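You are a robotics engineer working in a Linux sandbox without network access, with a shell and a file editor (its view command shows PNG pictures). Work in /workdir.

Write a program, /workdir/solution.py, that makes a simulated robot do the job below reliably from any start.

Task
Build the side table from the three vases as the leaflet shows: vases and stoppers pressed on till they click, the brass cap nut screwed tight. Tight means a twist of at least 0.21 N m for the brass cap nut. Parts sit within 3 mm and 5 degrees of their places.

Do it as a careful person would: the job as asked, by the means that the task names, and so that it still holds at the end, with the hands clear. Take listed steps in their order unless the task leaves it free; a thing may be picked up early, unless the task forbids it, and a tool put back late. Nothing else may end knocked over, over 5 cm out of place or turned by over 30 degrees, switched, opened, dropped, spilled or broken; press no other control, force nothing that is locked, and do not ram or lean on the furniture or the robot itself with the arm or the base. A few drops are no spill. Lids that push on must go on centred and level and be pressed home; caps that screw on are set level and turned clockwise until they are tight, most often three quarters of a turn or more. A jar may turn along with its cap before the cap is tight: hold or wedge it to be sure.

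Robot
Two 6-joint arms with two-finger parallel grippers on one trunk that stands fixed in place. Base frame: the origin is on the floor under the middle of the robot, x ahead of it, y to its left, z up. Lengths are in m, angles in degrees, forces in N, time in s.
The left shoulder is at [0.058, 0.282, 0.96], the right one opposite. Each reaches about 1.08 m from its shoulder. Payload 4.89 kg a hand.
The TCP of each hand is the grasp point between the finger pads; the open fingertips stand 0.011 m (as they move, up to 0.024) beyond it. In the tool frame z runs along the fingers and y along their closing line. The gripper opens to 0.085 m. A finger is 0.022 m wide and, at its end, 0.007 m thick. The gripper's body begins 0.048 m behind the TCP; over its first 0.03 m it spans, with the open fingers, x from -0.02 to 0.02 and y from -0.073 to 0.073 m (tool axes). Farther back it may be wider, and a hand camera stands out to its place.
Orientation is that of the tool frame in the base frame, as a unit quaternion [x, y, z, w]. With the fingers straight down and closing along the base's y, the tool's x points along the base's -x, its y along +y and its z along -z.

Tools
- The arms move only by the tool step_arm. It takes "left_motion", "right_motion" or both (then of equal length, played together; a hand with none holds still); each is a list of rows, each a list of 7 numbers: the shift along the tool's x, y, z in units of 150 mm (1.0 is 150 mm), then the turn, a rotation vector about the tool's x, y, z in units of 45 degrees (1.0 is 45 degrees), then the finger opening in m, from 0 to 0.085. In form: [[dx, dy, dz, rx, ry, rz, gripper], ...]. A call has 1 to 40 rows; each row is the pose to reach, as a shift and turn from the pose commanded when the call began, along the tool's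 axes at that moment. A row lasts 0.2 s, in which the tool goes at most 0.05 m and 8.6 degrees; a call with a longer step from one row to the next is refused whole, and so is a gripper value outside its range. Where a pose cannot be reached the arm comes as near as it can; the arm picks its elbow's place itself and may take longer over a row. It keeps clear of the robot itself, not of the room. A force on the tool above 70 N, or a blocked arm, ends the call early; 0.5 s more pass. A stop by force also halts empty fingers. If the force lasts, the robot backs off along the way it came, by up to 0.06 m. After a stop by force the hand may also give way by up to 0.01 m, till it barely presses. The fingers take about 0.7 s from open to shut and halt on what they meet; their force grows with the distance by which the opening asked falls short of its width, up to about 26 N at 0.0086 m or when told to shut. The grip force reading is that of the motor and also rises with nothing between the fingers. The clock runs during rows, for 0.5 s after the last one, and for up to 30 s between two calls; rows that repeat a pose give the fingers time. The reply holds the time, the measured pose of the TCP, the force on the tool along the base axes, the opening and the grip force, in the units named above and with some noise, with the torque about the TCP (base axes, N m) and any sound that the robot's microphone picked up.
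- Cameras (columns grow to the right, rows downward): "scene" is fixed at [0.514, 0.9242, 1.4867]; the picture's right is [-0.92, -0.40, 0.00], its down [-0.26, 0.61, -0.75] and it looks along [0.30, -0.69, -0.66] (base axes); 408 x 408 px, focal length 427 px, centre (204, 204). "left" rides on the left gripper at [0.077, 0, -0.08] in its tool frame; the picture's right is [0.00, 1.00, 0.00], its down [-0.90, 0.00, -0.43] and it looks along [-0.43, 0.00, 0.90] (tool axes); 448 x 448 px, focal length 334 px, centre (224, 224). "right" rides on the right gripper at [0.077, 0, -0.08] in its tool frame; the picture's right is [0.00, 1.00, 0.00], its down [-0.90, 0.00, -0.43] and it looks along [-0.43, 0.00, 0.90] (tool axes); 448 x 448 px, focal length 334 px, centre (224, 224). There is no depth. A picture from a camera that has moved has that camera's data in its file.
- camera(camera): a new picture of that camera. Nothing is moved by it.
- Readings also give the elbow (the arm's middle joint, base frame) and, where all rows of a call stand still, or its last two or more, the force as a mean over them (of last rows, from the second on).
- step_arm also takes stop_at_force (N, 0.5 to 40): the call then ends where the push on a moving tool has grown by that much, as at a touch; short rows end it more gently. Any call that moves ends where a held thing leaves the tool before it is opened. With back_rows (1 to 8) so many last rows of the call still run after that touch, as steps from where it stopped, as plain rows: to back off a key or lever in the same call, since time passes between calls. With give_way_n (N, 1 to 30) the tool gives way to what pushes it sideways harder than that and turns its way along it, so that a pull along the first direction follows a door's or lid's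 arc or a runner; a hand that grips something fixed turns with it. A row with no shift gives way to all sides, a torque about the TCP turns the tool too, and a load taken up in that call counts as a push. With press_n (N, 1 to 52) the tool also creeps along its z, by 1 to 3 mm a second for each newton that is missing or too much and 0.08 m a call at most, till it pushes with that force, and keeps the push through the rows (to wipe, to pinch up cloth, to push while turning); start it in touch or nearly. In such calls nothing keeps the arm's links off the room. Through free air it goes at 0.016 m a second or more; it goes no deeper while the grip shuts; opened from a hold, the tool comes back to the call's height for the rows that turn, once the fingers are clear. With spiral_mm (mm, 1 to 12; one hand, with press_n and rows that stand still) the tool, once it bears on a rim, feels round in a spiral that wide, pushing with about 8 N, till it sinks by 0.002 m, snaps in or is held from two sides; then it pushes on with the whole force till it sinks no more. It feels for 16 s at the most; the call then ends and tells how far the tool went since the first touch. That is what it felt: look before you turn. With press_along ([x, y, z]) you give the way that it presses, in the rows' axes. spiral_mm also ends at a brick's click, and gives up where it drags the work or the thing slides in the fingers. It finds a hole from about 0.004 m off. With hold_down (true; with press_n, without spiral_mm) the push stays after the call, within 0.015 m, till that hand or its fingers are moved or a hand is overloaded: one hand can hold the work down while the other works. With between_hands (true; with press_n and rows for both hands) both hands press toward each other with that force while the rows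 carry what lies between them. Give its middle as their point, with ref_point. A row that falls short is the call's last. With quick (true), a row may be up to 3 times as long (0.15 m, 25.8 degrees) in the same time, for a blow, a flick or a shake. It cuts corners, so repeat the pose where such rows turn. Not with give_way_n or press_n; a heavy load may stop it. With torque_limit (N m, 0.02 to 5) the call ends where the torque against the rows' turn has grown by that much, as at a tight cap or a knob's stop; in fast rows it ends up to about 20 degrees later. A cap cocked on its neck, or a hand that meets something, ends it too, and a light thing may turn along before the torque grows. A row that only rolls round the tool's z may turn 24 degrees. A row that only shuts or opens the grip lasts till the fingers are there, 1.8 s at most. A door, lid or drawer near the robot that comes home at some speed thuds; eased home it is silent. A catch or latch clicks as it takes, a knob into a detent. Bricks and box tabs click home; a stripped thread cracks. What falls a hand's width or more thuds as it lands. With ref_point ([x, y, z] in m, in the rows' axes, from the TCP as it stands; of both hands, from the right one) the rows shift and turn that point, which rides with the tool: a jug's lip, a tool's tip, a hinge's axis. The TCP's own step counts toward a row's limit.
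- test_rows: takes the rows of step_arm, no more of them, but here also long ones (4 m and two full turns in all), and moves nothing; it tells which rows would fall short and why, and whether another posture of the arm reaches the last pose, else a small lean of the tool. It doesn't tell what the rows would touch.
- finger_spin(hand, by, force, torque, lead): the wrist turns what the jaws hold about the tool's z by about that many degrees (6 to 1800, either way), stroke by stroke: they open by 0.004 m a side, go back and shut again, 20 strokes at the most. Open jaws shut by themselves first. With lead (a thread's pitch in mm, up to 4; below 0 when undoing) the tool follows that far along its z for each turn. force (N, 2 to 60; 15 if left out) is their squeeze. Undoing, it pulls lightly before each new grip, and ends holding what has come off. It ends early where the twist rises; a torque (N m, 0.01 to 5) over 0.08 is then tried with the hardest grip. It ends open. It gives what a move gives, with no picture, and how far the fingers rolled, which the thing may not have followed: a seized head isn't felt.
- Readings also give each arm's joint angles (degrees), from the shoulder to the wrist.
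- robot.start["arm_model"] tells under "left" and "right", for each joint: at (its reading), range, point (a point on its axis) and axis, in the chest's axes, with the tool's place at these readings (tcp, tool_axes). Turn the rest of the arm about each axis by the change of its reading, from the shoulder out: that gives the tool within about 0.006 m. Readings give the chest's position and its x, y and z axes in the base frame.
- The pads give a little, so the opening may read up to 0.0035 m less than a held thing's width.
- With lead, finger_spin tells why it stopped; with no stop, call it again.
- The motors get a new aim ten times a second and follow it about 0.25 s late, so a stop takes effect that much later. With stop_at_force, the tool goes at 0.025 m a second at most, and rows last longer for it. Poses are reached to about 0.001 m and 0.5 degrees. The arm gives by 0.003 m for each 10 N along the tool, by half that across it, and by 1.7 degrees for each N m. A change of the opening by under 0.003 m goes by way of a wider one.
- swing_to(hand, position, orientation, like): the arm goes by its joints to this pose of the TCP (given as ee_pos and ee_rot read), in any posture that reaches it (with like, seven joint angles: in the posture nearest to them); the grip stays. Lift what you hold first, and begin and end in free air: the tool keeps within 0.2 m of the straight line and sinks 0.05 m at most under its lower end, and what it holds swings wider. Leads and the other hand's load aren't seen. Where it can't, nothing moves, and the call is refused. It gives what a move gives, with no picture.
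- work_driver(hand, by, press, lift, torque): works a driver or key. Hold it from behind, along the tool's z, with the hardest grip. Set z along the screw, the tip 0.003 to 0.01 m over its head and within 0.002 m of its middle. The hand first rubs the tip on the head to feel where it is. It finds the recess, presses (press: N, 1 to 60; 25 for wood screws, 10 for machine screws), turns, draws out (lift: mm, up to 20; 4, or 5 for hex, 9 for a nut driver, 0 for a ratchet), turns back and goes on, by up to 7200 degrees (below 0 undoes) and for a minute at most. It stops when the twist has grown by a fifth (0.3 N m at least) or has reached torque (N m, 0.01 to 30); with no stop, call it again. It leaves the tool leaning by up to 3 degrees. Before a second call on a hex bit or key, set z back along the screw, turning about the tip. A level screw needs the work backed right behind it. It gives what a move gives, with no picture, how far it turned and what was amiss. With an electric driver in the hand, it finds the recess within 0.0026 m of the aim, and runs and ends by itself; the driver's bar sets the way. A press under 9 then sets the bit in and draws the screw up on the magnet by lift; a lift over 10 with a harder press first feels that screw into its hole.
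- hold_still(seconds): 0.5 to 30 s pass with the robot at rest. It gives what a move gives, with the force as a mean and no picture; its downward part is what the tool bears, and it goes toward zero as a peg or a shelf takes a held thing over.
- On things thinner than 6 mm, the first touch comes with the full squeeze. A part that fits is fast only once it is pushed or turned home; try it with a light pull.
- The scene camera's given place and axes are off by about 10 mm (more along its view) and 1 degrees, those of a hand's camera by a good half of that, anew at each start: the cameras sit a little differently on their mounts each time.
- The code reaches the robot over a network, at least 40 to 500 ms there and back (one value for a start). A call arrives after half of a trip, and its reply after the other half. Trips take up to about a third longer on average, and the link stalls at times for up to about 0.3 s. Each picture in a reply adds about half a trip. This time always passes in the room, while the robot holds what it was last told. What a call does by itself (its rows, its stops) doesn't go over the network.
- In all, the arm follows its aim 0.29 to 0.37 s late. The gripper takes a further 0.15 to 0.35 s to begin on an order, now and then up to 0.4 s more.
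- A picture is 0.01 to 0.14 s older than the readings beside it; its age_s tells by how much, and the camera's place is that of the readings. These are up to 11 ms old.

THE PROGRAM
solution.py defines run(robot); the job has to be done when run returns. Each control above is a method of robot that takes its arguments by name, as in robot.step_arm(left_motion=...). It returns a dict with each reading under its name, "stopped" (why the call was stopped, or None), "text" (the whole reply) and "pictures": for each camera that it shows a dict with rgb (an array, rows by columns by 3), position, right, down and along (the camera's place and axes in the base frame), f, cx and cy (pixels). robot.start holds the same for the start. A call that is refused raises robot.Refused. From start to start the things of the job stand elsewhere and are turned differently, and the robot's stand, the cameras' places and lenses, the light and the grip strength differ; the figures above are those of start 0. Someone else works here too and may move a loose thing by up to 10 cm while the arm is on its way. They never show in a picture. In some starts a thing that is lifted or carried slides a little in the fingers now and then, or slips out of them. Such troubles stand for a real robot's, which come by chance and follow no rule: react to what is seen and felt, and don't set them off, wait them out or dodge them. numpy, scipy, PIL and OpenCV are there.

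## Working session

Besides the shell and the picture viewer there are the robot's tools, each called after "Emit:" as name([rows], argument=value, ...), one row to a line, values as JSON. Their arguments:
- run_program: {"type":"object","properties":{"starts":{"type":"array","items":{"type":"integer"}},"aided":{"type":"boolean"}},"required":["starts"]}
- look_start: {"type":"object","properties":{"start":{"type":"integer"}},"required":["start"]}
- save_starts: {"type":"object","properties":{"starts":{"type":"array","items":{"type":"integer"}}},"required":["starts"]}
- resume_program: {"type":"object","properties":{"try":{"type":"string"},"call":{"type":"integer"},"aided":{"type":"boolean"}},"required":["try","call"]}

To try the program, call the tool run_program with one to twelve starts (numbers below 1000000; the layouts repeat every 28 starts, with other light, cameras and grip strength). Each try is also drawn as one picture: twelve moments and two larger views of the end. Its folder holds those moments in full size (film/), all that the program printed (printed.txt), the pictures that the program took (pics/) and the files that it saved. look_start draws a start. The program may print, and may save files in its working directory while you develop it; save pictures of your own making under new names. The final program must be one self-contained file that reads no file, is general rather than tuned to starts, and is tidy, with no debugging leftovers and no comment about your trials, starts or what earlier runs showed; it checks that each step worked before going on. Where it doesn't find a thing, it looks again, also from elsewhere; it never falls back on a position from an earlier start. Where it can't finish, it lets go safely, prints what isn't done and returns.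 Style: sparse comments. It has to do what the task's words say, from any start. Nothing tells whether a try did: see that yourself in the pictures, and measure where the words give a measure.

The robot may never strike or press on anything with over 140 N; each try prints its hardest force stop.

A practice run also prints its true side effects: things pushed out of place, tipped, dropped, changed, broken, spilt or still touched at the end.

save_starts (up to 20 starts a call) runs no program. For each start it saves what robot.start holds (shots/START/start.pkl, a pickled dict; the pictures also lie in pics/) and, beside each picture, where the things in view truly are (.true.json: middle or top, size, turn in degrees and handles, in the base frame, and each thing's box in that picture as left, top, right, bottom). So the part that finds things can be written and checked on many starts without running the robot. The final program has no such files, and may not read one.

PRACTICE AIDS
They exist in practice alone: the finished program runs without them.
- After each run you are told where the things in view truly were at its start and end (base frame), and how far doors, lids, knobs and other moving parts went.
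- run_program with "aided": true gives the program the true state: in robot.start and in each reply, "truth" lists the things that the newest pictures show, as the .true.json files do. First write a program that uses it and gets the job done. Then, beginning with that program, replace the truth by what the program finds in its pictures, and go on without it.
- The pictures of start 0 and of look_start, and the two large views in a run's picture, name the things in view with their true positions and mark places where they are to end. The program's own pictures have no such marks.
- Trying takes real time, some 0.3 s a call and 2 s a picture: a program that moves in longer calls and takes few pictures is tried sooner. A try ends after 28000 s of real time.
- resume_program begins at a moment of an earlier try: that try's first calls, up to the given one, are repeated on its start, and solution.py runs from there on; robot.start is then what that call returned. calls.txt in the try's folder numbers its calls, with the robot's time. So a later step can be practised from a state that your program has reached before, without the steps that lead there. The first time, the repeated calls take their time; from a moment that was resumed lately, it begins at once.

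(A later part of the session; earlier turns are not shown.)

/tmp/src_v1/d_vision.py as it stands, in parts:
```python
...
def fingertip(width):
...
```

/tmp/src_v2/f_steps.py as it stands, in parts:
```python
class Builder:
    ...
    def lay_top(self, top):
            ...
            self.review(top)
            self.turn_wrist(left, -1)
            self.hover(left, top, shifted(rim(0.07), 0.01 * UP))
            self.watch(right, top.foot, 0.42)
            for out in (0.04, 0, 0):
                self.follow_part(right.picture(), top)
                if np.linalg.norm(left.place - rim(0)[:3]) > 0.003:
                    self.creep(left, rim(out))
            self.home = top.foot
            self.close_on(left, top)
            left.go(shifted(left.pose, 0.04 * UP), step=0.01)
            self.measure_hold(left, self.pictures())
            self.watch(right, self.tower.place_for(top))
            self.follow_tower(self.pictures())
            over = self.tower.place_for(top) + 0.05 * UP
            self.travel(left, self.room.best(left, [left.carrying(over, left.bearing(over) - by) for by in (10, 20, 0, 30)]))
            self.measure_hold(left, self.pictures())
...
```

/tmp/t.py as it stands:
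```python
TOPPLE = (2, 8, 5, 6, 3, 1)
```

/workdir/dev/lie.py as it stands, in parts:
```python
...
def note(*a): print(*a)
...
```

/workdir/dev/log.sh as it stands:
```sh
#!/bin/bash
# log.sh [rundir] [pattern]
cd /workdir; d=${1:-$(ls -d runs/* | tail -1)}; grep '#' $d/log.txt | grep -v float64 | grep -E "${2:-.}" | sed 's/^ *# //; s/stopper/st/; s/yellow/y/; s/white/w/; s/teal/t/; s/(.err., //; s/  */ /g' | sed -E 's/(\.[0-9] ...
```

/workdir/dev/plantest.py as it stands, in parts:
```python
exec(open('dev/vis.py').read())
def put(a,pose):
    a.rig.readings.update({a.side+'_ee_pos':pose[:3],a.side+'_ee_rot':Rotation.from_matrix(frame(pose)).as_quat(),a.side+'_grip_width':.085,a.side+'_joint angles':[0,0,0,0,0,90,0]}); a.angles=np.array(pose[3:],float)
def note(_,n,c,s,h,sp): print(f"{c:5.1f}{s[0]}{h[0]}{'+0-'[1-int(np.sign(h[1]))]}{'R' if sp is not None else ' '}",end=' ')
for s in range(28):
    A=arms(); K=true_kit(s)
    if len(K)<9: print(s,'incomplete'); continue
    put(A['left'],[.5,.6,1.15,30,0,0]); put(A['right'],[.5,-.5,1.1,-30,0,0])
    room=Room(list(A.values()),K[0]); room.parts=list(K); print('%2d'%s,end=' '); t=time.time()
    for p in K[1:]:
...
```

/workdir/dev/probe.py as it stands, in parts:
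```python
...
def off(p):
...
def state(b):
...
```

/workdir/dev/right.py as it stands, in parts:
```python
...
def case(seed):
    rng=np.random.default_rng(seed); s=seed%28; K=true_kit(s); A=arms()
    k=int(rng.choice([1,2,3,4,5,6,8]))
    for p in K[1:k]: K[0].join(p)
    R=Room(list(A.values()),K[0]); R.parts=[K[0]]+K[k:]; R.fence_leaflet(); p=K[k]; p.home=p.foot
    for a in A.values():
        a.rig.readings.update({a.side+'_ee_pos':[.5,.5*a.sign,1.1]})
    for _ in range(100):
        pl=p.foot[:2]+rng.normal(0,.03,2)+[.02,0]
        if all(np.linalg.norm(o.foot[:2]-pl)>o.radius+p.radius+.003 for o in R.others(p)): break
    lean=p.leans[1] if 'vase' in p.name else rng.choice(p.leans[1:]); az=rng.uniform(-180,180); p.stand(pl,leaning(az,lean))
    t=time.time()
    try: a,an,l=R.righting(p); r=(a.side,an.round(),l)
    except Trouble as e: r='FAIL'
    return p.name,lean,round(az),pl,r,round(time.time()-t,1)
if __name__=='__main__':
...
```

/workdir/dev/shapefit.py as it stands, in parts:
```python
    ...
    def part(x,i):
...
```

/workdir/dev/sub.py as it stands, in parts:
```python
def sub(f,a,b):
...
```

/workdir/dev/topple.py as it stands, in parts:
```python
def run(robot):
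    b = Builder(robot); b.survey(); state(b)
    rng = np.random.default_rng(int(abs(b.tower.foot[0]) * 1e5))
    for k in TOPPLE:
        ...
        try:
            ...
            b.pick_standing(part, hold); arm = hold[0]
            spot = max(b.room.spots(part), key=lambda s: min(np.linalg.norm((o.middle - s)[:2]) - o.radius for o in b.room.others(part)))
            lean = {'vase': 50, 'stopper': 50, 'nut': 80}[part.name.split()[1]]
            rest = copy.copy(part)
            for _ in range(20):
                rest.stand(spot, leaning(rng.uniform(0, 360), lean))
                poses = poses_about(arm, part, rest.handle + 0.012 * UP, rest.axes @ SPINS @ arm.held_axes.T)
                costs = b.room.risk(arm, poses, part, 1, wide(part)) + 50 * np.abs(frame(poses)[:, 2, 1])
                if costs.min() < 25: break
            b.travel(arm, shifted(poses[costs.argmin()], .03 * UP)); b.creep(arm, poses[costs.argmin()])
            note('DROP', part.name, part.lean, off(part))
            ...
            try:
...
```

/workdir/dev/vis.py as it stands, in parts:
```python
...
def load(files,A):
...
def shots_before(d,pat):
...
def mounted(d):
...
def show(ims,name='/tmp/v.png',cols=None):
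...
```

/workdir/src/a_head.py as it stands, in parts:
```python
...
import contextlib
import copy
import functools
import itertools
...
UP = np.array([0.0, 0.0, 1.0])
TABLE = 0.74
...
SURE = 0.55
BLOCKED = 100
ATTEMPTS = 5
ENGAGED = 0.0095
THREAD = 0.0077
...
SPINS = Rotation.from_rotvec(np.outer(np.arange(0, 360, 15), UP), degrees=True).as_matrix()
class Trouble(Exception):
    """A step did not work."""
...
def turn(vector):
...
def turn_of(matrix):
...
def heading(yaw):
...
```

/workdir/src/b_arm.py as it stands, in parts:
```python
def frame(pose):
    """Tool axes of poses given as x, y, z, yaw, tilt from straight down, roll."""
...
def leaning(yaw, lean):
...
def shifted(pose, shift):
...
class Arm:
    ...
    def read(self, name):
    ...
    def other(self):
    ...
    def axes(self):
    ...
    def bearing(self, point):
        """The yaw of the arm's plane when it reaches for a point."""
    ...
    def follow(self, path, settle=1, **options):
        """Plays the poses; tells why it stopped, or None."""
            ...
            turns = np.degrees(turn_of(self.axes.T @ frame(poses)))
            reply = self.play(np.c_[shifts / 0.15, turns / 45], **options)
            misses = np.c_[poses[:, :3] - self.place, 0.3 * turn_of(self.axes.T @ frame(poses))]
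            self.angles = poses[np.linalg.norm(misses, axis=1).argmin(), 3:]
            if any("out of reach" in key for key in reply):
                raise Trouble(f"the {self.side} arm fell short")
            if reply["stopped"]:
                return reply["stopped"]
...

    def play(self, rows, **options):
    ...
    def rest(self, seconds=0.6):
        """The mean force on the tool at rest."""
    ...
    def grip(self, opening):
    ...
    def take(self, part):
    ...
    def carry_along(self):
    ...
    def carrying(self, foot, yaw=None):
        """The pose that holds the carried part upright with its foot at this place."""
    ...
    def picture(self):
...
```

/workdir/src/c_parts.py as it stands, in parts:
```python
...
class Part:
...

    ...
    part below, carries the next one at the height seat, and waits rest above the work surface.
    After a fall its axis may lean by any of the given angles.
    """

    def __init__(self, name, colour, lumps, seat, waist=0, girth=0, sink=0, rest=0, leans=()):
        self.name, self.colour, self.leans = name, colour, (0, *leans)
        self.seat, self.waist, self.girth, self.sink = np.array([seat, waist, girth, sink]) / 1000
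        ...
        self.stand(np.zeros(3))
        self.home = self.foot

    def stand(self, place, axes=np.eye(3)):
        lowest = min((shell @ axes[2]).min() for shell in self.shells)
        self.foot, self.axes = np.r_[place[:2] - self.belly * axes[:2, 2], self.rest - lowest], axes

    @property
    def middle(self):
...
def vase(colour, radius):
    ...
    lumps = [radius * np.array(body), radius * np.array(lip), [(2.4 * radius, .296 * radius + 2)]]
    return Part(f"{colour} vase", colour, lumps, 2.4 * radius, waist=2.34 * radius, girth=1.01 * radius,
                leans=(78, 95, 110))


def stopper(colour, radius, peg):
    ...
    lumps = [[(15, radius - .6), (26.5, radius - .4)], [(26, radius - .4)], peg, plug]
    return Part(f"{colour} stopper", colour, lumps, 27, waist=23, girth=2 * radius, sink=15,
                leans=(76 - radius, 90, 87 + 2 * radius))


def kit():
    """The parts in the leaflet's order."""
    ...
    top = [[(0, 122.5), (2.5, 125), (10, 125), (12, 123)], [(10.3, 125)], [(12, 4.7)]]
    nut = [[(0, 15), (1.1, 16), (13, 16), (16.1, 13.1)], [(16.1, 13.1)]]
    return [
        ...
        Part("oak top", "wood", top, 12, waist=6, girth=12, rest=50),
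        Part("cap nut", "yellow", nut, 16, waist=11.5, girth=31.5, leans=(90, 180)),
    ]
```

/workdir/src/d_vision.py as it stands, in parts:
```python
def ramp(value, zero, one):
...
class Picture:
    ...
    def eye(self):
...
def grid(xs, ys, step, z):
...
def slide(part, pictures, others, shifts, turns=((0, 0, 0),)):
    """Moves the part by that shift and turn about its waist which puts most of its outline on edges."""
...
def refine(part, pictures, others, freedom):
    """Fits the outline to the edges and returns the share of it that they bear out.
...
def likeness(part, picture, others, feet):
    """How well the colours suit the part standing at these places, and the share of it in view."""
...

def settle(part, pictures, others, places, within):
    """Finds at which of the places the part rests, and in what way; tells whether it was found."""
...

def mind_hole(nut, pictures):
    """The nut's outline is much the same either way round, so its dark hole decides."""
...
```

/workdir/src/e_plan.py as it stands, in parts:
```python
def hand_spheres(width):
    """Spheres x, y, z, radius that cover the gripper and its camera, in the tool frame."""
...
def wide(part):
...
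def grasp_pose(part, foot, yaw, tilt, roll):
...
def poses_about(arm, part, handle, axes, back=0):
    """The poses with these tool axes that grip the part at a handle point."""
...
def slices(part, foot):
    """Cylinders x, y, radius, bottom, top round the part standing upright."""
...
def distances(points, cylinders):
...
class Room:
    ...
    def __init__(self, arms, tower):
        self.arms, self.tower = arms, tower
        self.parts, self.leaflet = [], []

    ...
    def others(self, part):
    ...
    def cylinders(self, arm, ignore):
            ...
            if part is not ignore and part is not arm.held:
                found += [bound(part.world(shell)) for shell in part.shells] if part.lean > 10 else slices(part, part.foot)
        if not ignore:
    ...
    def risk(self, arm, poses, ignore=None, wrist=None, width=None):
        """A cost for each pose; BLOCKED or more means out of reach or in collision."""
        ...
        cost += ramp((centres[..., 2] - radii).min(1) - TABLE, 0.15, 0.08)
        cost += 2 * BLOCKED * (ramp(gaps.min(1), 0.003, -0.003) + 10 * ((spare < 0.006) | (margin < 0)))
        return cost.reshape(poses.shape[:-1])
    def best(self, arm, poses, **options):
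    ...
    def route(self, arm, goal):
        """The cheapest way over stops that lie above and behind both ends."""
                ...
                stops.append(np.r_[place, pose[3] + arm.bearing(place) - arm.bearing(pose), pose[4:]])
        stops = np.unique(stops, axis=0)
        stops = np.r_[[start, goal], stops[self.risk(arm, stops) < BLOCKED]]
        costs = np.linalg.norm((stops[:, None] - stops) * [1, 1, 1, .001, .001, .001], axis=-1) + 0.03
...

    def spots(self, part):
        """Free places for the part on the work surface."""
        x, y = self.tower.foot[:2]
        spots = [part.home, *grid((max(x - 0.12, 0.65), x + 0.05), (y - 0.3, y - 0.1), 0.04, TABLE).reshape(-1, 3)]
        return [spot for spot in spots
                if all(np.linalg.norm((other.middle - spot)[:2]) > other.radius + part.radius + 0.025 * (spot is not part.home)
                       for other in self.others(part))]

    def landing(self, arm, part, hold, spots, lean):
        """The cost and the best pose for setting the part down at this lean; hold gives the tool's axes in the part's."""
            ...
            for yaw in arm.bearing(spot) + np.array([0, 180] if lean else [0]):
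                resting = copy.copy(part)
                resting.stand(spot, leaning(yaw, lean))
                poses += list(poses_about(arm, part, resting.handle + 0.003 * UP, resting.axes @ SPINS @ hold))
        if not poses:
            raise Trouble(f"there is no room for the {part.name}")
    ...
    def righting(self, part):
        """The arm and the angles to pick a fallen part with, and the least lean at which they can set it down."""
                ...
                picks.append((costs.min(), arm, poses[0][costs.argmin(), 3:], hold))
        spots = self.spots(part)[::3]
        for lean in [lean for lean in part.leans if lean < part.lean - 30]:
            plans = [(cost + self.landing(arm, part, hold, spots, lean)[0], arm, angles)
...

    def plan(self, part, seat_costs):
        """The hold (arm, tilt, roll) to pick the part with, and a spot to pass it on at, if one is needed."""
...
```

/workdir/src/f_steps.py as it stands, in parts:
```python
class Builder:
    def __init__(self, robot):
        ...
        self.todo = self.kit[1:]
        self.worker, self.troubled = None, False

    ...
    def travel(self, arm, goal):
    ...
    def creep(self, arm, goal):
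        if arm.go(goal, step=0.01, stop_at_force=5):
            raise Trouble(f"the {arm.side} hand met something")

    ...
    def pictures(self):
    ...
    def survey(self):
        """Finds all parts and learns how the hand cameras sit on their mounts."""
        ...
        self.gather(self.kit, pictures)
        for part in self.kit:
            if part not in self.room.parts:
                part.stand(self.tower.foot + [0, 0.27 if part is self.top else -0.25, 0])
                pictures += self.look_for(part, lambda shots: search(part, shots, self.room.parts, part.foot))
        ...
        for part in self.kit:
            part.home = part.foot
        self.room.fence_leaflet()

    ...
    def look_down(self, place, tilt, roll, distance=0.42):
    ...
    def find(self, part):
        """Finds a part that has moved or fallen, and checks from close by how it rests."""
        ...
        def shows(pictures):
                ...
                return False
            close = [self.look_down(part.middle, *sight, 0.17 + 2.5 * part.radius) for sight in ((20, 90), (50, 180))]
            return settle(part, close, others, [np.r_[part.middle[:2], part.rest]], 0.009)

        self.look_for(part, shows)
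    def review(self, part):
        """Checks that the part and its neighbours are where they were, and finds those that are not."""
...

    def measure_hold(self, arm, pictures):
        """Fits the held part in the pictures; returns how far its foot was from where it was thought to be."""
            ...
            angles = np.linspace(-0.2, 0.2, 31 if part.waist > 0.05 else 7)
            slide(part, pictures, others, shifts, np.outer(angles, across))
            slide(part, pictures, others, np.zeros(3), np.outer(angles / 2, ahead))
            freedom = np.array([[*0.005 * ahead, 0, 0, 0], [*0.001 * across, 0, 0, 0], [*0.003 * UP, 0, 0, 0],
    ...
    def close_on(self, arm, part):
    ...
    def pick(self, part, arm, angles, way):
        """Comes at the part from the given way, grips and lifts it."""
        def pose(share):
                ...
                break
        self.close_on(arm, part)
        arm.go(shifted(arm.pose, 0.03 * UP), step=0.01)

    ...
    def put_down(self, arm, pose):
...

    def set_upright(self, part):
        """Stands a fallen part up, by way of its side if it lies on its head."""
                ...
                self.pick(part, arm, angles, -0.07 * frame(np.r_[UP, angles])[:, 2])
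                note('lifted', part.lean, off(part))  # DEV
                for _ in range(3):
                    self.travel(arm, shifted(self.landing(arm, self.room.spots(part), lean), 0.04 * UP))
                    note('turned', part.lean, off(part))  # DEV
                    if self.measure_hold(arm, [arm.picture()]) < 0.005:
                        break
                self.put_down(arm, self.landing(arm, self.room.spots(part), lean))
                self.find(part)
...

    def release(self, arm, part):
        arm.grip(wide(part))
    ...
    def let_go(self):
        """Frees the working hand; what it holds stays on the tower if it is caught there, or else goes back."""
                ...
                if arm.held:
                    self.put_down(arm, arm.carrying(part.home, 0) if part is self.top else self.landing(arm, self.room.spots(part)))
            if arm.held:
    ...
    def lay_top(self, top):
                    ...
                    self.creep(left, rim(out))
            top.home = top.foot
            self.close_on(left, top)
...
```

```bash
cd /workdir; python3 - <<'E'
exec(open('dev/sub.py').read())
sub('c','''    After a fall its axis may lean by any of the given angles.
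''','''    If it can fall over, its axis leans by the angle side when it lies on its side.
''')
sub('c','''rest=0, leans=()):
        self.name, self.colour, self.leans = name, colour, (0, *leans)''','''rest=0, side=0):
        self.name, self.colour, self.side = name, colour, side''')
sub('c','''girth=1.01 * radius,
                leans=(78, 95, 110))''','''girth=1.01 * radius, side=105)''')
sub('c','''sink=15,
                leans=(76 - radius, 90, 87 + 2 * radius))''','''sink=15, side=76 - radius)''')
sub('c','leans=(90, 180)','side=88')
sub('e','''for lean in [lean for lean in part.leans if lean < part.lean - 30]:''','''for lean in [0, part.side] if part.lean > part.side + 30 else [0]:''')
s=open('src/d_vision.py').read()
a=s.index('def settle('); b=s.index('def mind_hole(')
s=s[:a]+'''def ranked(part, pictures, others, placings, *moves):
    """Slides the part from each placing; returns the feet and axes that result, the best first."""
    trials = []
    for part.foot, part.axes in placings:
        trials.append((slide(part, pictures, others, *moves), part.foot, part.axes))
    return [trial[1:] for trial in sorted(trials, key=lambda trial: -trial[0])]


def settle(part, pictures, others, places, within):
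    """Finds at which of the places the part rests, and in what way; tells whether it was found."""
    fits = [(SURE, part.foot, part.axes)]
    fallen = [leaning(yaw, lean) for lean in range(15, 181, 15)
              for yaw in np.linspace(0, 360, 2 + int(24 * np.sin(np.radians(lean))))[1:] if part.side]
    for place in places:
        seen = sorted(pictures, key=lambda picture: likeness(part, picture, others, place)[1])[-2:]
        step = 1.5 * min(np.linalg.norm(place - picture.eye) / picture.focal for picture in seen)
        shifts = grid((-within, within), (-within, within), step, 0)
        for ways, slack in (([np.eye(3)], 0), (fallen, 0.1)):
            for part.foot, part.axes in ranked(part, seen, others, [part.resting(place, axes) for axes in ways], shifts)[:6]:
                sure = refine(part, seen, others, np.diag([0.01, 0.01, slack / 30, slack, slack, slack]))
                note('settle', part.name, round(part.lean), round(sure, 2), part.middle)  # DEV
                if not slack or part.lean > ASKEW:
                    fits.append((sure - slack / 2, part.foot, part.axes))
    sure, part.foot, part.axes = max(fits, key=lambda fit: fit[0])
    return sure > SURE


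'''+s[b:]
open('src/d_vision.py','w').write(s)
sub('c','''    def stand(self, place, axes=np.eye(3)):
        lowest = min((shell @ axes[2]).min() for shell in self.shells)
        self.foot, self.axes = np.r_[place[:2] - self.belly * axes[:2, 2], self.rest - lowest], axes
''','''    def resting(self, place, axes):
        lowest = min((shell @ axes[2]).min() for shell in self.shells)
        return np.r_[place[:2] - self.belly * axes[:2, 2], self.rest - lowest], axes

    def stand(self, place):
        self.foot, self.axes = self.resting(place, np.eye(3))
''')
sub('e','''                resting = copy.copy(part)
                resting.stand(spot, leaning(yaw, lean))
                poses += list(poses_about(arm, part, resting.handle + 0.003 * UP, resting.axes @ SPINS @ hold))
''','''                foot, axes = part.resting(spot, leaning(yaw, lean))
                poses += list(poses_about(arm, part, foot + part.waist * axes[:, 2] + 0.003 * UP, axes @ SPINS @ hold))
''')
sub('a','import copy\n','')
sub('a','ATTEMPTS = 5\n','ATTEMPTS = 6\nASKEW = 7\n')
for f in 'e_plan','f_steps':
    s=open(f'src/{f}.py').read().replace('.lean > 10','.lean > ASKEW'); open(f'src/{f}.py','w').write(s)
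sub('e','self.parts, self.leaflet = [], []','self.parts, self.leaflet, self.snags = [], [], []')
sub('e','''        cost += 2 * BLOCKED''','''        for snag in self.snags:
            cost += 20 * ramp(np.linalg.norm((poses - snag) * [1, 1, 1, .001, .001, .001], axis=-1).ravel(), 0.04, 0)
        cost += 2 * BLOCKED''')
sub('e','''        stops = np.unique(stops, axis=0)
''','''            stops += [stops[-2] * [1, 1, 1, 1, 0.3, 1], shifted(pose, -0.08 * frame(pose)[:, 2])]
        stops = np.unique(stops, axis=0)
''')
sub('f','''            raise Trouble(f"the {arm.side} hand met something")''','''            self.room.snags.append(arm.pose)
            raise Trouble(f"the {arm.side} hand met something")''')
sub('f','''            close = [self.look_down(part.middle, *sight, 0.17 + 2.5 * part.radius) for sight in ((20, 90), (50, 180))]
            return settle(part, close, others, [np.r_[part.middle[:2], part.rest]], 0.009)
''','''            for sight in ((20, 90), (50, 180)):
                with contextlib.suppress(Trouble):
                    pictures.append(self.look_down(part.middle, *sight, 0.17 + 2.5 * part.radius))
            found = settle(part, pictures[-2:], others, [np.r_[part.middle[:2], part.rest]], 0.009)
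            if found and part is self.nut:
                mind_hole(part, pictures[-2:])
            return found
''')
sub('f','''    def measure_hold(self, arm, pictures):''','''    def measure_hold(self, arm, pictures, swing=0):''')
sub('f','''            slide(part, pictures, others, shifts, np.outer(angles, across))
''','''            if swing:
                ways = turn(np.outer(np.arange(-swing, swing + 0.01, 0.1), across)) @ part.axes
                placings = [(part.handle - part.waist * axes[:, 2], axes) for axes in ways]
                part.foot, part.axes = ranked(part, pictures, others, placings, shifts, np.outer([-0.03, 0, 0.03], across))[0]
            slide(part, pictures, others, shifts, np.outer(angles, across))
''')
sub('f','''                note('lifted', part.lean, off(part))  # DEV
                for _ in range(3):
                    self.travel(arm, shifted(self.landing(arm, self.room.spots(part), lean), 0.04 * UP))
                    note('turned', part.lean, off(part))  # DEV
                    if self.measure_hold(arm, [arm.picture()]) < 0.005:
                        break
''','''                # A vase hangs by its lip and swings down between the pads.
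                hanging = part.waist - part.belly > 0.03
                if hanging:
                    arm.go(shifted(arm.pose, 0.07 * UP - 0.03 * heading(arm.bearing(arm.place))), step=0.015)
                    self.measure_hold(arm, [arm.picture()], 1.9)
                for _ in range(4):
                    self.travel(arm, shifted(self.landing(arm, self.room.spots(part), lean), 0.04 * UP))
                    if self.measure_hold(arm, [arm.picture()], 0.7 * hanging) < 0.005:
                        break
''')
E
python3 - <<'E'
s=open('/workdir/dev/topple.py').read()
s=s.replace("rest = copy.copy(part)","import copy; rest = copy.copy(part)").replace("rest.stand(spot, leaning(rng.uniform(0, 360), lean))","rest.foot, rest.axes = rest.resting(spot, leaning(rng.uniform(0, 360), lean))")
s=s.replace("rest.handle + 0.012 * UP","rest.handle + (0.028 if 'vase' in part.name else 0.012) * UP").replace("b.creep(arm, poses[costs.argmin()])","arm.go(poses[costs.argmin()], step=.005, stop_at_force=3)")
s=s.replace("spot = max(b.room.spots(part), key=lambda s: min(np.linalg.norm((o.middle - s)[:2]) - o.radius for o in b.room.others(part)))","spot = max(grid((.66, .9), (b.tower.foot[1] - .32, b.tower.foot[1] - .1), .01, TABLE).reshape(-1, 3), key=lambda s: min(np.linalg.norm((o.middle - s)[:2]) - o.radius for o in b.room.others(part)))")
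open('/workdir/dev/topple.py','w').write(s)
s=open('/workdir/dev/right.py').read()
s=s.replace("lean=p.leans[1] if 'vase' in p.name else rng.choice(p.leans[1:])","lean=int(rng.choice({'vase':[78,107],'stopper':[50,50,90,138],'nut':[88,180]}[p.name.split()[1]]))").replace("p.stand(pl,leaning(az,lean))","p.foot,p.axes=p.resting(pl,leaning(az,lean))")
s=s.replace("""    for a in A.values():
        a.rig.readings.update({a.side+'_ee_pos':[.5,.5*a.sign,1.1]})
""","""    def put(a,pose):
        a.angles=pose[3:]; a.rig.readings.update({a.side+'_ee_pos':pose[:3],a.side+'_ee_rot':Rotation.from_matrix(frame(pose)).as_quat(),a.side+'_grip_width':wide(p),a.side+'_joint angles':[1]*7})
        if a.held: a.carry_along()
    def go(a,pose): R.route(a,pose); put(a,pose)
    def park(a):
        pl=np.array([0.52, 0.05 + 0.55 * a.sign, 1.15]); return np.r_[pl,a.bearing(pl),35,np.clip(a.angles[2],-150,150)]
    for a in A.values(): a.angles[2]=rng.choice([-150,150]); put(a,park(a))
""")
s=s.replace("""    try: a,an,l=R.righting(p); r=(a.side,an.round(),l)
    except Trouble as e: r='FAIL'
""","""    try:
        st='plan'; a,an,l=R.righting(p); r=(a.side,an.round(),l); g=grasp_pose(p,p.handle-p.waist*UP,*an)
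        st='hover'; go(a,shifted(g,-.07*frame(g)[:,2])); put(a,g); a.take(p); put(a,shifted(g,.03*UP))
        st='land'; L=R.landing(a,p,a.held_axes.T,R.spots(p),l)[1]; go(a,shifted(L,.04*UP)); put(a,L); a.held=None; p.stand(p.middle); put(a,shifted(L,.045*UP))
        st='park'; go(a,park(a))
    except Trouble as e: r='FAIL'; print(st,end=' ')
""")
open('/workdir/dev/right.py','w').write(s)
E
echo "TOPPLE = (5, 3, 1, 8)" > /tmp/t.py; dev/build.sh dev "/tmp/t.py dev/topple.py"; python3 dev/right.py 140 2>&1 | tr '\n' ';'
```

```text
1494 solution.py
plan plan plan plan plan plan plan plan plan plan plan plan plan plan plan plan plan plan plan plan plan ('nut', 180, 90) 17;('nut', 90, 0) 7;('stopper', 140, 'FAIL') 1;('stopper', 140, 0) 3;('stopper', 140, 50) 13;('stopper', 50, 0) 30;('stopper', 90, 0) 13;('stopper', 90, 50) 3;('vase', 110, 'FAIL') 13;('vase', 110, 0) 16;('vase', 80, 'FAIL') 7;('vase', 80, 0) 17;teal vase 107 47 [ 0.89 -0.18] FAIL 1.0;white vase 107 78 [ 0.96 -0.05] FAIL 0.8;teal vase 78 23 [ 0.9  -0.12] FAIL 1.0;white vase 107 -6 [ 1.06 -0.11] FAIL 0.8;white vase 107 -108 [0.89 0.  ] FAIL 0.9;white vase 107 55 [1.01 0.02] FAIL 0.9;teal vase 78 16 [ 0.93 -0.06] FAIL 1.0;teal vase 107 -24 [ 0.93 -0.16] FAIL 0.9;white vase 107 16 [ 0.86 -0.01] FAIL 0.9;yellow vase 107 87 [ 0.78 -0.01] FAIL 1.3;white vase 107 -65 [ 1.   -0.14] FAIL 0.9;white vase 78 -20 [0.96 0.07] FAIL 0.9;yellow vase 107 71 [ 0.76 -0.11] FAIL 1.1;white vase 107 -61 [ 0.86 -0.09] FAIL 0.9;white vase 78 -3 [ 0.93 -0.02] FAIL 0.9;white vase 107 -94 [ 0.97 -0.  ] FAIL 0.8;teal stopper 138 36 [ 0.69 -0.11] FAIL 1.6;teal vase 78 -15 [ 0.97 -0.34] FAIL 0.9;white vase 78 5 [0.95 0.06] FAIL 0.9;teal vase 107 11 [ 0.88 -0.35] FAIL 0.9;teal vase 78 28 [ 0.91 -0.11] FAIL 1.0;15.7;
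```

Emit:
run_program(starts=[0,17,19,26], aided=true)

```text
start 0: the program ran to its end; ended at 423 s after 188 calls; force stops 0; side effects: none; picture: runs/028_start0/film.png
truly, at the start (base frame, m): round table base middle [0.822, 0.285, 0.763], turned -102.0 degrees; oak table top middle [0.75, 0.55, 0.796], turned -90.0 degrees; white vase middle [0.882, 0.056, 0.806], turned -89.0 degrees; white stopper middle [0.64, 0.049, 0.762], turned -59.0 degrees; teal vase middle [0.853, -0.084, 0.799], turned 159.0 degrees; teal stopper middle [0.732, -0.081, 0.762], turned 115.0 degrees; yellow vase middle [0.751, 0.089, 0.792], turned -8.0 degrees; yellow stopper middle [0.644, -0.047, 0.764], turned 60.0 degrees; brass cap nut middle [0.658, 0.134, 0.748], turned -55.0 degrees
truly, at the end (base frame, m): round table base middle [0.822, 0.285, 0.763], turned -102.0 degrees; oak table top middle [0.75, 0.55, 0.796], turned -90.0 degrees; white vase middle [0.909, 0.162, 0.807], turned 18.0 degrees; white stopper middle [0.64, 0.049, 0.762], turned -59.0 degrees; teal vase middle [0.768, 0.006, 0.8], turned -61.0 degrees; teal stopper middle [0.732, -0.081, 0.762], turned 115.0 degrees; yellow vase middle [0.75, 0.093, 0.792], turned -3.0 degrees; yellow stopper middle [0.644, -0.047, 0.764], turned 60.0 degrees; brass cap nut middle [0.655, 0.135, 0.756], turned -118.0 degrees

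start 17: the program ran to its end; ended at 257 s after 150 calls; force stops 0; side effects: none; picture: runs/028_start17/film.png
truly, at the start (base frame, m): round table base middle [0.777, 0.187, 0.763], turned -83.0 degrees; oak table top middle [0.75, 0.45, 0.796], turned -90.0 degrees; white vase middle [0.927, -0.024, 0.806], turned -68.0 degrees; white stopper middle [0.741, -0.113, 0.762], turned -78.0 degrees; teal vase middle [0.853, -0.178, 0.799], turned 174.0 degrees; teal stopper middle [0.746, -0.212, 0.762], turned -82.0 degrees; yellow vase middle [0.785, -0.007, 0.792], turned -84.0 degrees; yellow stopper middle [0.648, -0.082, 0.764], turned 44.0 degrees; brass cap nut middle [0.648, -0.203, 0.748], turned 38.0 degrees
truly, at the end (base frame, m): round table base middle [0.777, 0.187, 0.763], turned -83.0 degrees; oak table top middle [0.75, 0.45, 0.796], turned -90.0 degrees; white vase middle [0.925, -0.15, 0.806], turned -48.0 degrees; white stopper middle [0.741, -0.113, 0.762], turned -78.0 degrees; teal vase middle [0.77, -0.03, 0.799], turned 120.0 degrees; teal stopper middle [0.746, -0.212, 0.762], turned -82.0 degrees; yellow vase middle [0.667, 0.067, 0.792], turned -8.0 degrees; yellow stopper middle [0.648, -0.082, 0.764], turned 44.0 degrees

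start 19: the program ran to its end; ended at 283 s after 163 calls; force stops 0; side effects: vt vase2 broken; picture: runs/028_start19/film.png
truly, at the start (base frame, m): round table base middle [0.824, 0.237, 0.763], turned -85.0 degrees; oak table top middle [0.75, 0.5, 0.796], turned -90.0 degrees; white vase middle [0.915, 0.029, 0.806], turned -75.0 degrees; white stopper middle [0.641, 0.023, 0.762], turned -93.0 degrees; teal vase middle [0.907, -0.126, 0.799], turned 177.0 degrees; teal stopper middle [0.716, -0.126, 0.762], turned -59.0 degrees; yellow vase middle [0.756, 0.044, 0.792], turned -60.0 degrees; yellow stopper middle [0.636, -0.131, 0.764], turned -165.0 degrees; brass cap nut middle [0.629, 0.221, 0.748], turned -83.0 degrees; leaflet middle [1.026, 0.439, 0.887], turned -92.0 degrees
truly, at the end (base frame, m): round table base middle [0.824, 0.237, 0.763], turned -85.0 degrees; oak table top middle [0.75, 0.5, 0.796], turned -90.0 degrees; white vase middle [0.915, 0.029, 0.806], turned -75.0 degrees; white stopper middle [0.643, 0.022, 0.762], turned -79.0 degrees; teal vase middle [-0.001, 8.142, -59.988], turned -24.0 degrees; teal stopper middle [0.716, -0.126, 0.762], turned -59.0 degrees; yellow vase middle [0.828, -0.026, 0.783], turned -98.0 degrees; yellow stopper middle [0.636, -0.131, 0.764], turned -165.0 degrees; brass cap nut middle [0.629, 0.221, 0.748], turned -83.0 degrees

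start 26: the program crashed; ended at 362 s after 134 calls; force stops 0; side effects: vt vase2 is still touched; picture: runs/028_start26/film.png
truly, at the start (base frame, m): round table base middle [0.77, 0.129, 0.763], turned -84.0 degrees; oak table top middle [0.75, 0.4, 0.796], turned -90.0 degrees; white vase middle [0.943, -0.087, 0.806], turned -106.0 degrees; white stopper middle [0.625, -0.093, 0.762], turned -94.0 degrees; teal vase middle [0.895, -0.239, 0.799], turned -55.0 degrees; teal stopper middle [0.75, -0.216, 0.762], turned -145.0 degrees; yellow vase middle [0.755, -0.1, 0.792], turned -93.0 degrees; yellow stopper middle [0.625, -0.18, 0.764], turned -90.0 degrees; brass cap nut middle [0.656, -0.267, 0.748], turned -117.0 degrees; leaflet middle [0.973, 0.26, 0.887], turned -90.0 degrees
truly, at the end (base frame, m): round table base middle [0.77, 0.129, 0.763], turned -84.0 degrees; oak table top middle [0.75, 0.4, 0.796], turned -90.0 degrees; white vase middle [0.96, -0.07, 0.806], turned -100.0 degrees; white stopper middle [0.625, -0.093, 0.762], turned -94.0 degrees; teal vase middle [0.95, -0.222, 0.906], turned 103.0 degrees
Traceback (most recent call last):
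  File "solution.py", line 1440, in run
    b.review(part); b.set_upright(part); note('UPRIGHT', part.name, off(part)); break
                    ~~~~~~~~~~~~~^^^^^^
  File "solution.py", line 1181, in set_upright
    self.travel(arm, shifted(self.landing(arm, self.room.spots(part), lean), 0.04 * UP))
    ~~~~~~~~~~~^^^^^^^^^^^^^^^^^^^^^^^^^^^^^^^^^^^^^^^^^^^^^^^^^^^^^^^^^^^^^^^^^^^^^^^^^
  File "solution.py", line 924, in travel
    if arm.go(*self.room.route(arm, goal), step=0.03 if arm.held else 0.04):
               ~~~~~~~~~~~~~~~^^^^^^^^^^^
  File "solution.py", line 785, in route
    raise Trouble(f"the {arm.side} arm has no clear route")
<run_path>.Trouble: the right arm has no clear route

During handling of the above exception, another exception occurred:

Traceback (most recent call last):
  File "solution.py", line 1473, in run
    _run(_spy)
    ~~~~^^^^^^
  File "solution.py", line 1442, in run
    note('TROUBLE', t); b.let_go()
                        ~~~~~~~~^^
  File "solution.py", line 1220, in let_go
    raise Trouble(f"the {part.name} cannot be put down")
<run_path>.Trouble: the teal vase cannot be put down
```

```bash
cd /workdir; for d in runs/028*; do echo == $d; dev/log.sh $d 'FAILED|found|righting|hold|TROUBLE' 130 | sed -E 's/moved \[[^]]*\] tilt \[[^]]*\]//; s/(\.[0-9])[0-9]+/\1/g; s/, [-0-9.]*\)$//' | uniq; done
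```

```text
== runs/028_start0
found y vase 0 [0.1, 0.2, -0.4], 0
found t vase 0 [1.3, -1.3, -1.2], 2
found w vase 0 [1.7, -0.8, -1.0], 2
found cap nut 172 [0.8, 0.7, -1.0], 180
righting cap nut 172 88 9.2 left [ 33.5 -46.3 4.5]
hold cap nut 0.8  [6.7, -2.7, -2.4], 95
hold cap nut 0.9  [4.3, -1.2, -2.7], 106
found cap nut 85 [0.1, 0.7, -2.2], 85
TROUBLE no hand can set the cap nut upright
found cap nut 85 [-0.0, 0.7, -1.8], 85
TROUBLE no hand can set the cap nut upright
found cap nut 84 [0.1, 0.7, -1.7], 85
TROUBLE no hand can set the cap nut upright
== runs/028_start17
found y vase 0 [0.9, 0.5, -0.4], 0
found t vase 0 [0.5, -0.1, -0.2], 0
TOPPLE FAILED it slipped out of the fingers
TROUBLE the w vase is nowhere to be seen
TOPPLE FAILED step_arm was refused: row 1 steps farther than a row can; nothing moved
TROUBLE the cap nut is nowhere to be seen
== runs/028_start19
found y vase 81 [0.6, 0.1, -1.4], 81
TROUBLE no hand can set the y vase upright
found y vase 81 [0.2, -0.1, -0.8], 81
TROUBLE no hand can set the y vase upright
found y vase 81 [0.4, 0.0, -1.2], 81
TROUBLE no hand can set the y vase upright
TOPPLE FAILED it slipped out of the fingers
TROUBLE the t vase is nowhere to be seen
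TOPPLE FAILED step_arm was refused: row 1 steps farther than a row can; nothing moved
TROUBLE the w vase is nowhere to be seen
TOPPLE FAILED step_arm was refused: row 1 steps farther than a row can; nothing moved
TROUBLE the cap nut is nowhere to be seen
== runs/028_start26
found y vase 0 [0.9, -0.2, -0.4], 0
found t vase 112 [-0.5, 0.5, 0.7], 111
found w vase 0 [0.3, 0.2, 0.0], 0
righting t vase 112 0 5.7 right [-91.1 -60.8 3.9]
TROUBLE it is not where it was
found t vase 112 [-0.9, 0.4, 0.1], 111
righting t vase 112 0 5.9 right [ 86.1 53.3 183.4]
hold t vase 0.4  [16.7, -7.6, 85.2], 49
hold t vase 0.4  [-35.6, -18.3, -44.9], 81
hold t vase 0.4  [-55.1, -20.3, -39.9], 77
TROUBLE the right arm has no clear route
```

```bash
cd /workdir
python3 - <<'E'
exec(open('/workdir/dev/vis.py').read())
d='runs/028_start26'; A,K=mounted(d)
fs=shots_before(d,'hold teal')[:2]+shots_before(d,'it is not where')[:1]
Q=load(fs,A); print(fs)
show([(q.rgb*255).astype(np.uint8) for q in Q])
E
n=$(grep -n -m1 "hold teal" runs/028_start26/log.txt | cut -d: -f1); sed -n "$((n-6)),${n}p" runs/028_start26/log.txt | cut -c1-150; grep -B5 "it is not where" runs/028_start26/log.txt | grep spot; grep -B3 -m1 "left the tool" runs/028_start1[79]/log.txt | cut -c20-170
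```

```text
['runs/028_start26/shot128.pkl', 'runs/028_start26/shot131.pkl', 'runs/028_start26/shot105.pkl']
124 337.0 camera {'camera': 'right'} [0.8867, -0.3115, 0.7679] F [-0.3, 0.0, -0.4] T [0.01, 0.0, 0.0] w 0.0759  {'taken': ''}
   # spot teal vase 0.51 ('err', [-0.6, 0.2, 0.1], 111, -3.0)
125 339.7 step_arm {'right_motion': 2} [0.8866, -0.3116, 0.7678] F [-0.8, -0.7, -0.6] T [-0.02, -0.01, 0.0] w 0.0486  
126 341.5 step_arm {'right_motion': 5} [0.887, -0.3109, 0.7972] F [0.6, 0.6, -2.0] T [-0.06, -0.03, -0.05] w 0.0485  
127 343.7 step_arm {'right_motion': 7} [0.8568, -0.3108, 0.8681] F [0.1, 0.1, -2.9] T [-0.16, -0.03, -0.01] w 0.0474  
128 343.7 camera {'camera': 'right'} [0.8568, -0.3108, 0.8681] F [0.1, 0.1, -2.9] T [-0.16, -0.03, -0.01] w 0.0474  {'taken': ''}
   # hold teal vase 0.44 moved [ -1.9036 -40.5314  54.3639] tilt [ -5.6241 -31.2095] ('err', [16.7, -7.6, 85.2], 49, -1.0)
   # spot teal vase 0.42 ('err', [0.6, -0.8, 0.5], 111, -3.0)
   # spot teal vase 0.3 ('err', [-0.3, 3.4, 0.8], 111, -3.0)
g.txt-102 234.4 step_arm {'right_motion': 5} [0.9197, -0.0235, 0.9035] F [0.5, 0.5, -3.3] T [0.0, 0.04, -0.02] w 0.0554  
g.txt-103 239.5 step_arm {'right_motion': 20} [0.8839, -0.0557, 0.9403] F [-0.2, 0.8, -4.2] T [-0.16, 0.11, 0.03] w 0.0515  
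g.txt-104 244.0 step_arm {'right_motion': 19} [0.9139, -0.0978, 0.9251] F [0.0, 0.3, -3.9] T [-0.11, 0.17, -0.01] w 0.0515  
g.txt:105 248.6 step_arm {'right_motion': 19} [0.9437, -0.1376, 0.9142] F [0.9, -0.7, -0.2] T [-0.01, -0.02, 0.02] w 0.0003 stopped in row 19 (right ha

g.txt-93 241.4 step_arm {'right_motion': 2} [0.9012, -0.1252, 0.8595] F [-0.6, 0.1, -0.8] T [0.03, 0.02, -0.03] w 0.049  
g.txt-94 243.4 step_arm {'right_motion': 5} [0.9006, -0.1247, 0.8892] F [0.5, 0.4, -3.0] T [0.0, -0.01, -0.02] w 0.049  
g.txt-95 248.8 step_arm {'right_motion': 19} [0.7719, -0.0103, 1.001] F [0.8, -0.1, -2.4] T [-0.08, 0.02, 0.01] w 0.0462  
g.txt:96 254.0 step_arm {'right_motion': 19} [0.6233, 0.1163, 0.9015] F [-0.2, -0.1, 0.1] T [-0.01, -0.02, -0.01] w 0.0 stopped in row 19 (right hand):
```

View /tmp/v.png

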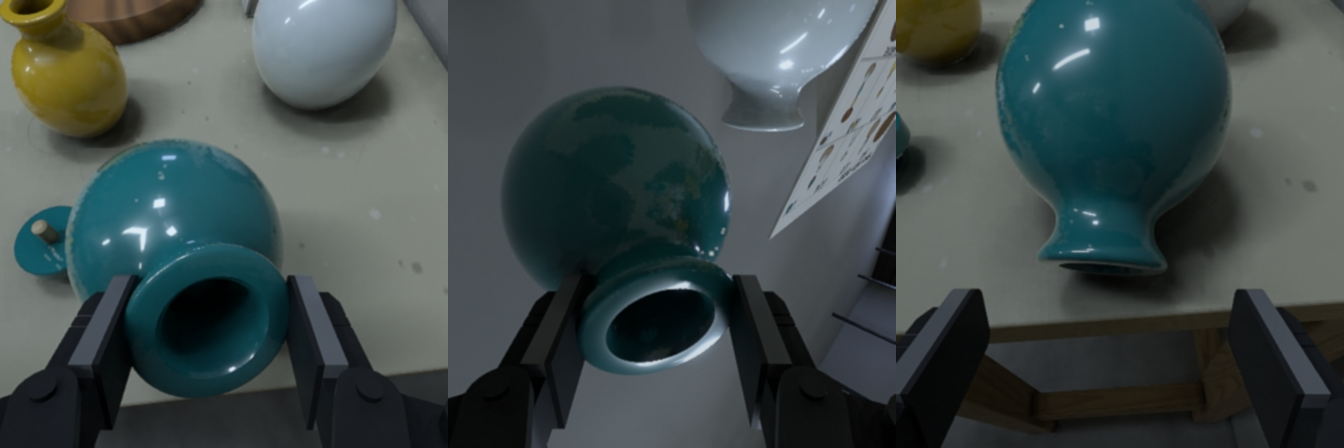

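```bash
cd /workdir; python3 - <<'E'
exec(open('dev/sub.py').read())
sub('b','''            reply = self.play(np.c_[shifts / 0.15, turns / 45], **options)
            misses = np.c_[poses[:, :3] - self.place, 0.3 * turn_of(self.axes.T @ frame(poses))]
            self.angles = poses[np.linalg.norm(misses, axis=1).argmin(), 3:]
''','''            try:
                reply = self.play(np.c_[shifts / 0.15, turns / 45], **options)
            finally:
                misses = np.c_[poses[:, :3] - self.place, 0.3 * turn_of(self.axes.T @ frame(poses))]
                self.angles = poses[np.linalg.norm(misses, axis=1).argmin(), 3:]
''')
sub('c','side=105','side=78')
sub('c','(16.1, 13.1)], [(16.1, 13.1)]]','(16.1, 13.1)], [(16.1, 13.1)], [(0, 15)]]')
sub('d','slack / 30','slack / 70')
sub('f','pictures, swing=0):','pictures):')
s=open('src/f_steps.py').read()
a=s.index('            if swing:'); b=s.index('            slide(part, pictures, others, shifts, np.outer(angles, across))')
s=s[:a]+s[b:]
a=s.index('    def set_upright('); b=s.index('    def release(')
s=s[:a]+'''    def turn_over(self, part):
        arm, angles, lean = self.room.righting(part)
        self.pick(part, arm, angles, -0.07 * frame(np.r_[UP, angles])[:, 2])
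        self.put_down(arm, self.landing(arm, self.room.spots(part)[:4], lean))

    def roll_up(self, vase):
        arm, path = self.room.rolling(vase)
        self.park(arm.other)
        arm.grip(0)
        self.travel(arm, shifted(path[0], 0.04 * UP))
        if arm.go(shifted(path[0], -0.012 * UP), step=0.002, stop_at_force=1.5):
            note('touched', arm.place - path[0, :3], off(vase))  # DEV
            path[:, 2] += arm.place[2] - path[0, 2]
            arm.follow(path, press_n=4, press_along=(-UP @ arm.axes).tolist())
            note('rolled', arm.place - path[-1, :3], arm.read("force"), off(vase))  # DEV
        arm.go(shifted(arm.pose, 0.04 * UP), step=0.004)

    def set_upright(self, part):
        """Stands a fallen part up, by way of its side if it lies on its head."""
        for _ in range(3):
            if part.lean > ASKEW:
                (self.roll_up if "vase" in part.name else self.turn_over)(part)
                self.find(part)
        if part.lean > ASKEW:
            raise Trouble("it does not stand up")

'''+s[b:]
open('src/f_steps.py','w').write(s)
s=open('src/d_vision.py').read()
a=s.index('def ranked('); b=s.index('def settle(')
s=s[:a]+s[b:]
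open('src/d_vision.py','w').write(s)
sub('d','''            for part.foot, part.axes in ranked(part, seen, others, [part.resting(place, axes) for axes in ways], shifts)[:6]:
''','''            trials = []
            for axes in ways:
                part.foot, part.axes = part.resting(place, axes)
                trials.append((slide(part, seen, others, shifts), part.foot, part.axes))
            for _, part.foot, part.axes in sorted(trials, key=lambda trial: trial[0])[-6:]:
''')
s=open('src/e_plan.py').read()
a=s.index('    def spots('); b=s.index('    def landing(')
s=s[:a]+'''    def spots(self, part):
        """Free places for the part on the work surface, the most open first."""
        x, y = self.tower.foot[:2]
        spots = np.r_[self.homes, grid((max(x - 0.12, 0.65), x + 0.05), (y - 0.3, y - 0.1), 0.04, TABLE).reshape(-1, 3)]
        room = np.min([np.linalg.norm((spots - other.middle)[:, :2], axis=1) - other.radius for other in self.others(part)], 0)
        return [spots[k] for k in np.argsort(np.abs(spots[:, 0] - 0.7) / 3 - room.clip(0, 0.15)) if room[k] > part.radius + 0.02]

'''+s[b:]
open('src/e_plan.py','w').write(s)
sub('e','self.parts, self.leaflet, self.snags = [], [], []','self.parts, self.homes, self.leaflet, self.snags = [], [], [], []')
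sub('c','''        self.home = self.foot
''','')
sub('f','''        for part in self.kit:
            part.home = part.foot
''','''        self.room.homes = [part.foot for part in self.kit if part.side]
''')
sub('f','''        part.home = part.foot
''','')
sub('f','''        self.close_on(arm, part)
        arm.go(shifted(arm.pose, 0.03 * UP), step=0.01)''','''        self.home = np.r_[part.middle[:2], TABLE]
        self.close_on(arm, part)
        arm.go(shifted(arm.pose, 0.03 * UP), step=0.01)''')
sub('f','top.home = top.foot','self.home = top.foot')
sub('f','self.worker, self.troubled = None, False','self.worker, self.home, self.troubled = None, None, False')
sub('f','arm.carrying(part.home, 0) if part is self.top else self.landing(arm, self.room.spots(part)))','arm.carrying(self.home, 0) if part is self.top else self.landing(arm, [self.home]))')
sub('e','''        spots = self.spots(part)[::3]
        for lean in [0, part.side] if part.lean > part.side + 30 else [0]:''','''        spots = self.spots(part)[:4]
        for lean in (0, part.side):''')
sub('e','''    def plan(self, part, seat_costs):''','''    def rolling(self, vase):
        """The arm and the poses in which shut fingertips roll a lying vase toward its foot."""
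        yaw = np.degrees(np.arctan2(vase.axes[1, 2], vase.axes[0, 2]))
        leans = np.linspace(vase.lean, vase.side if vase.lean > vase.side + 15 else min(15, vase.lean - 10), 20)
        places = vase.middle + 1.04 * vase.radius * np.outer(np.radians(leans - vase.lean), heading(yaw))
        if (places[-1, :2] < [0.59, np.min(self.homes, 0)[1] - 0.02] + 0 * places[0, :2]).any():
            raise Trouble("it would roll off the work surface")
        stages = [vase.resting(place, leaning(yaw, lean)) for place, lean in zip(places, leans)]
        normal = leaning(0, -max(leans.mean(), 55))[:, 2]
        touches = np.array([foot + axes @ (vase.belly * UP + vase.radius * normal) for foot, axes in stages])
        hand, plans = hand_spheres(0), []
        for arm, by, tilt, roll in itertools.product(self.arms, range(-60, 61, 20), (5, 20, 35, 50), range(-180, 181, 45)):
            angles = [arm.bearing(vase.middle) + by, tilt, roll]
            tool = frame(np.r_[UP, angles])
            corner = tool @ np.r_[(-3 * stages[10][1] @ normal @ tool)[:2].clip(-1, 1) * [0.011, 0.007], fingertip(0)]
            path = np.c_[touches - corner, [angles] * len(touches)]
            gap = min((distances((pose[:3] + hand[:, :3] @ tool.T - foot) @ axes, slices(vase, np.zeros(3)))
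                       - hand[:, 3])[hand[:, 3] > 0.01].min() for pose, (foot, axes) in zip(path, stages))
            cost = self.risk(arm, path[::6], vase, 1, 0.001).mean() + ramp(gap, 0.012, 0.002) + BLOCKED * (gap < 0.002)
            plans.append((cost + tilt / 100, arm, path))
        cost, arm, path = min(plans, key=lambda plan: plan[0])
        note('rolling', vase.name, round(vase.lean), round(yaw), round(cost, 1), arm.side, path[0, 3:])  # DEV
        if cost >= BLOCKED:
            raise Trouble(f"no hand can set the {vase.name} upright")
        return arm, path

    def plan(self, part, seat_costs):''')
sub('e','''        if (places[-1, :2] < [0.59, np.min(self.homes, 0)[1] - 0.02] + 0 * places[0, :2]).any():''','''        if (places[-1, :2] < np.minimum([0.59, np.min(self.homes, 0)[1] - 0.02], places[0, :2])).any():''')
E
cat > dev/topple2.py <<'E'
def run(robot):
    b = Builder(robot); b.survey(); state(b)
    rng = np.random.default_rng(int(abs(b.tower.foot[0]) * 1e5))
    for k in (1, 3, 5):
        part = b.kit[k]; b.todo.remove(part); b.todo.insert(0, part); b.troubled = False; arm = b.right
        try:
            b.review(part)
            def ok(yaw):
                e = part.foot + 2.6 * part.radius * heading(yaw); H = np.array(b.room.homes)
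                return min([np.linalg.norm((o.middle - e)[:2]) - o.radius - part.radius for o in b.room.others(part)] + [e[0] - .6, H[:, 0].max() + .05 - e[0], e[1] - H[:, 1].min(), .02]) + rng.uniform(0, .01)
            yaw = max(range(0, 360, 10), key=ok); h = heading(yaw)
            arm.grip(0)
            p = part.handle - (.5 * part.radius + .03) * h - .003 * UP
            pose = b.room.best(arm, [shifted(np.r_[p, arm.bearing(p) + by, t, r], -.02 * frame(np.r_[p, arm.bearing(p) + by, t, r])[:, 2]) for t in (20, 35, 45) for by in (-15, 15) for r in (180, -180)], ignore=part)
            b.travel(arm, shifted(pose, .05 * UP)); arm.go(pose, step=.01); arm.go(shifted(pose, (.025 + 1.2 * part.radius) * h), step=.005); arm.go(shifted(arm.pose, .05 * UP)); arm.rest(3)
        except Trouble as t:
            note('TOPPLE FAILED', t); b.let_go()
        b.troubled = True
        for _ in range(2):
            try:
                b.review(part); b.set_upright(part); note('UPRIGHT', part.name, off(part)); break
            except Trouble as t:
                note('TROUBLE', t); b.let_go()
E
cat > dev/short.sh <<'E'
for d in runs/$1*; do echo == $d; dev/log.sh $d "$2" 150 | sed -E 's/moved \[[^]]*\] tilt \[[^]]*\]//; s/([1-9][0-9]*\.[0-9])[0-9]+/\1/g; s/, [-0-9.]*\)$//' | uniq; done
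E
chmod +x dev/short.sh; dev/build.sh dev "dev/topple2.py"
```

```text
1510 solution.py
```

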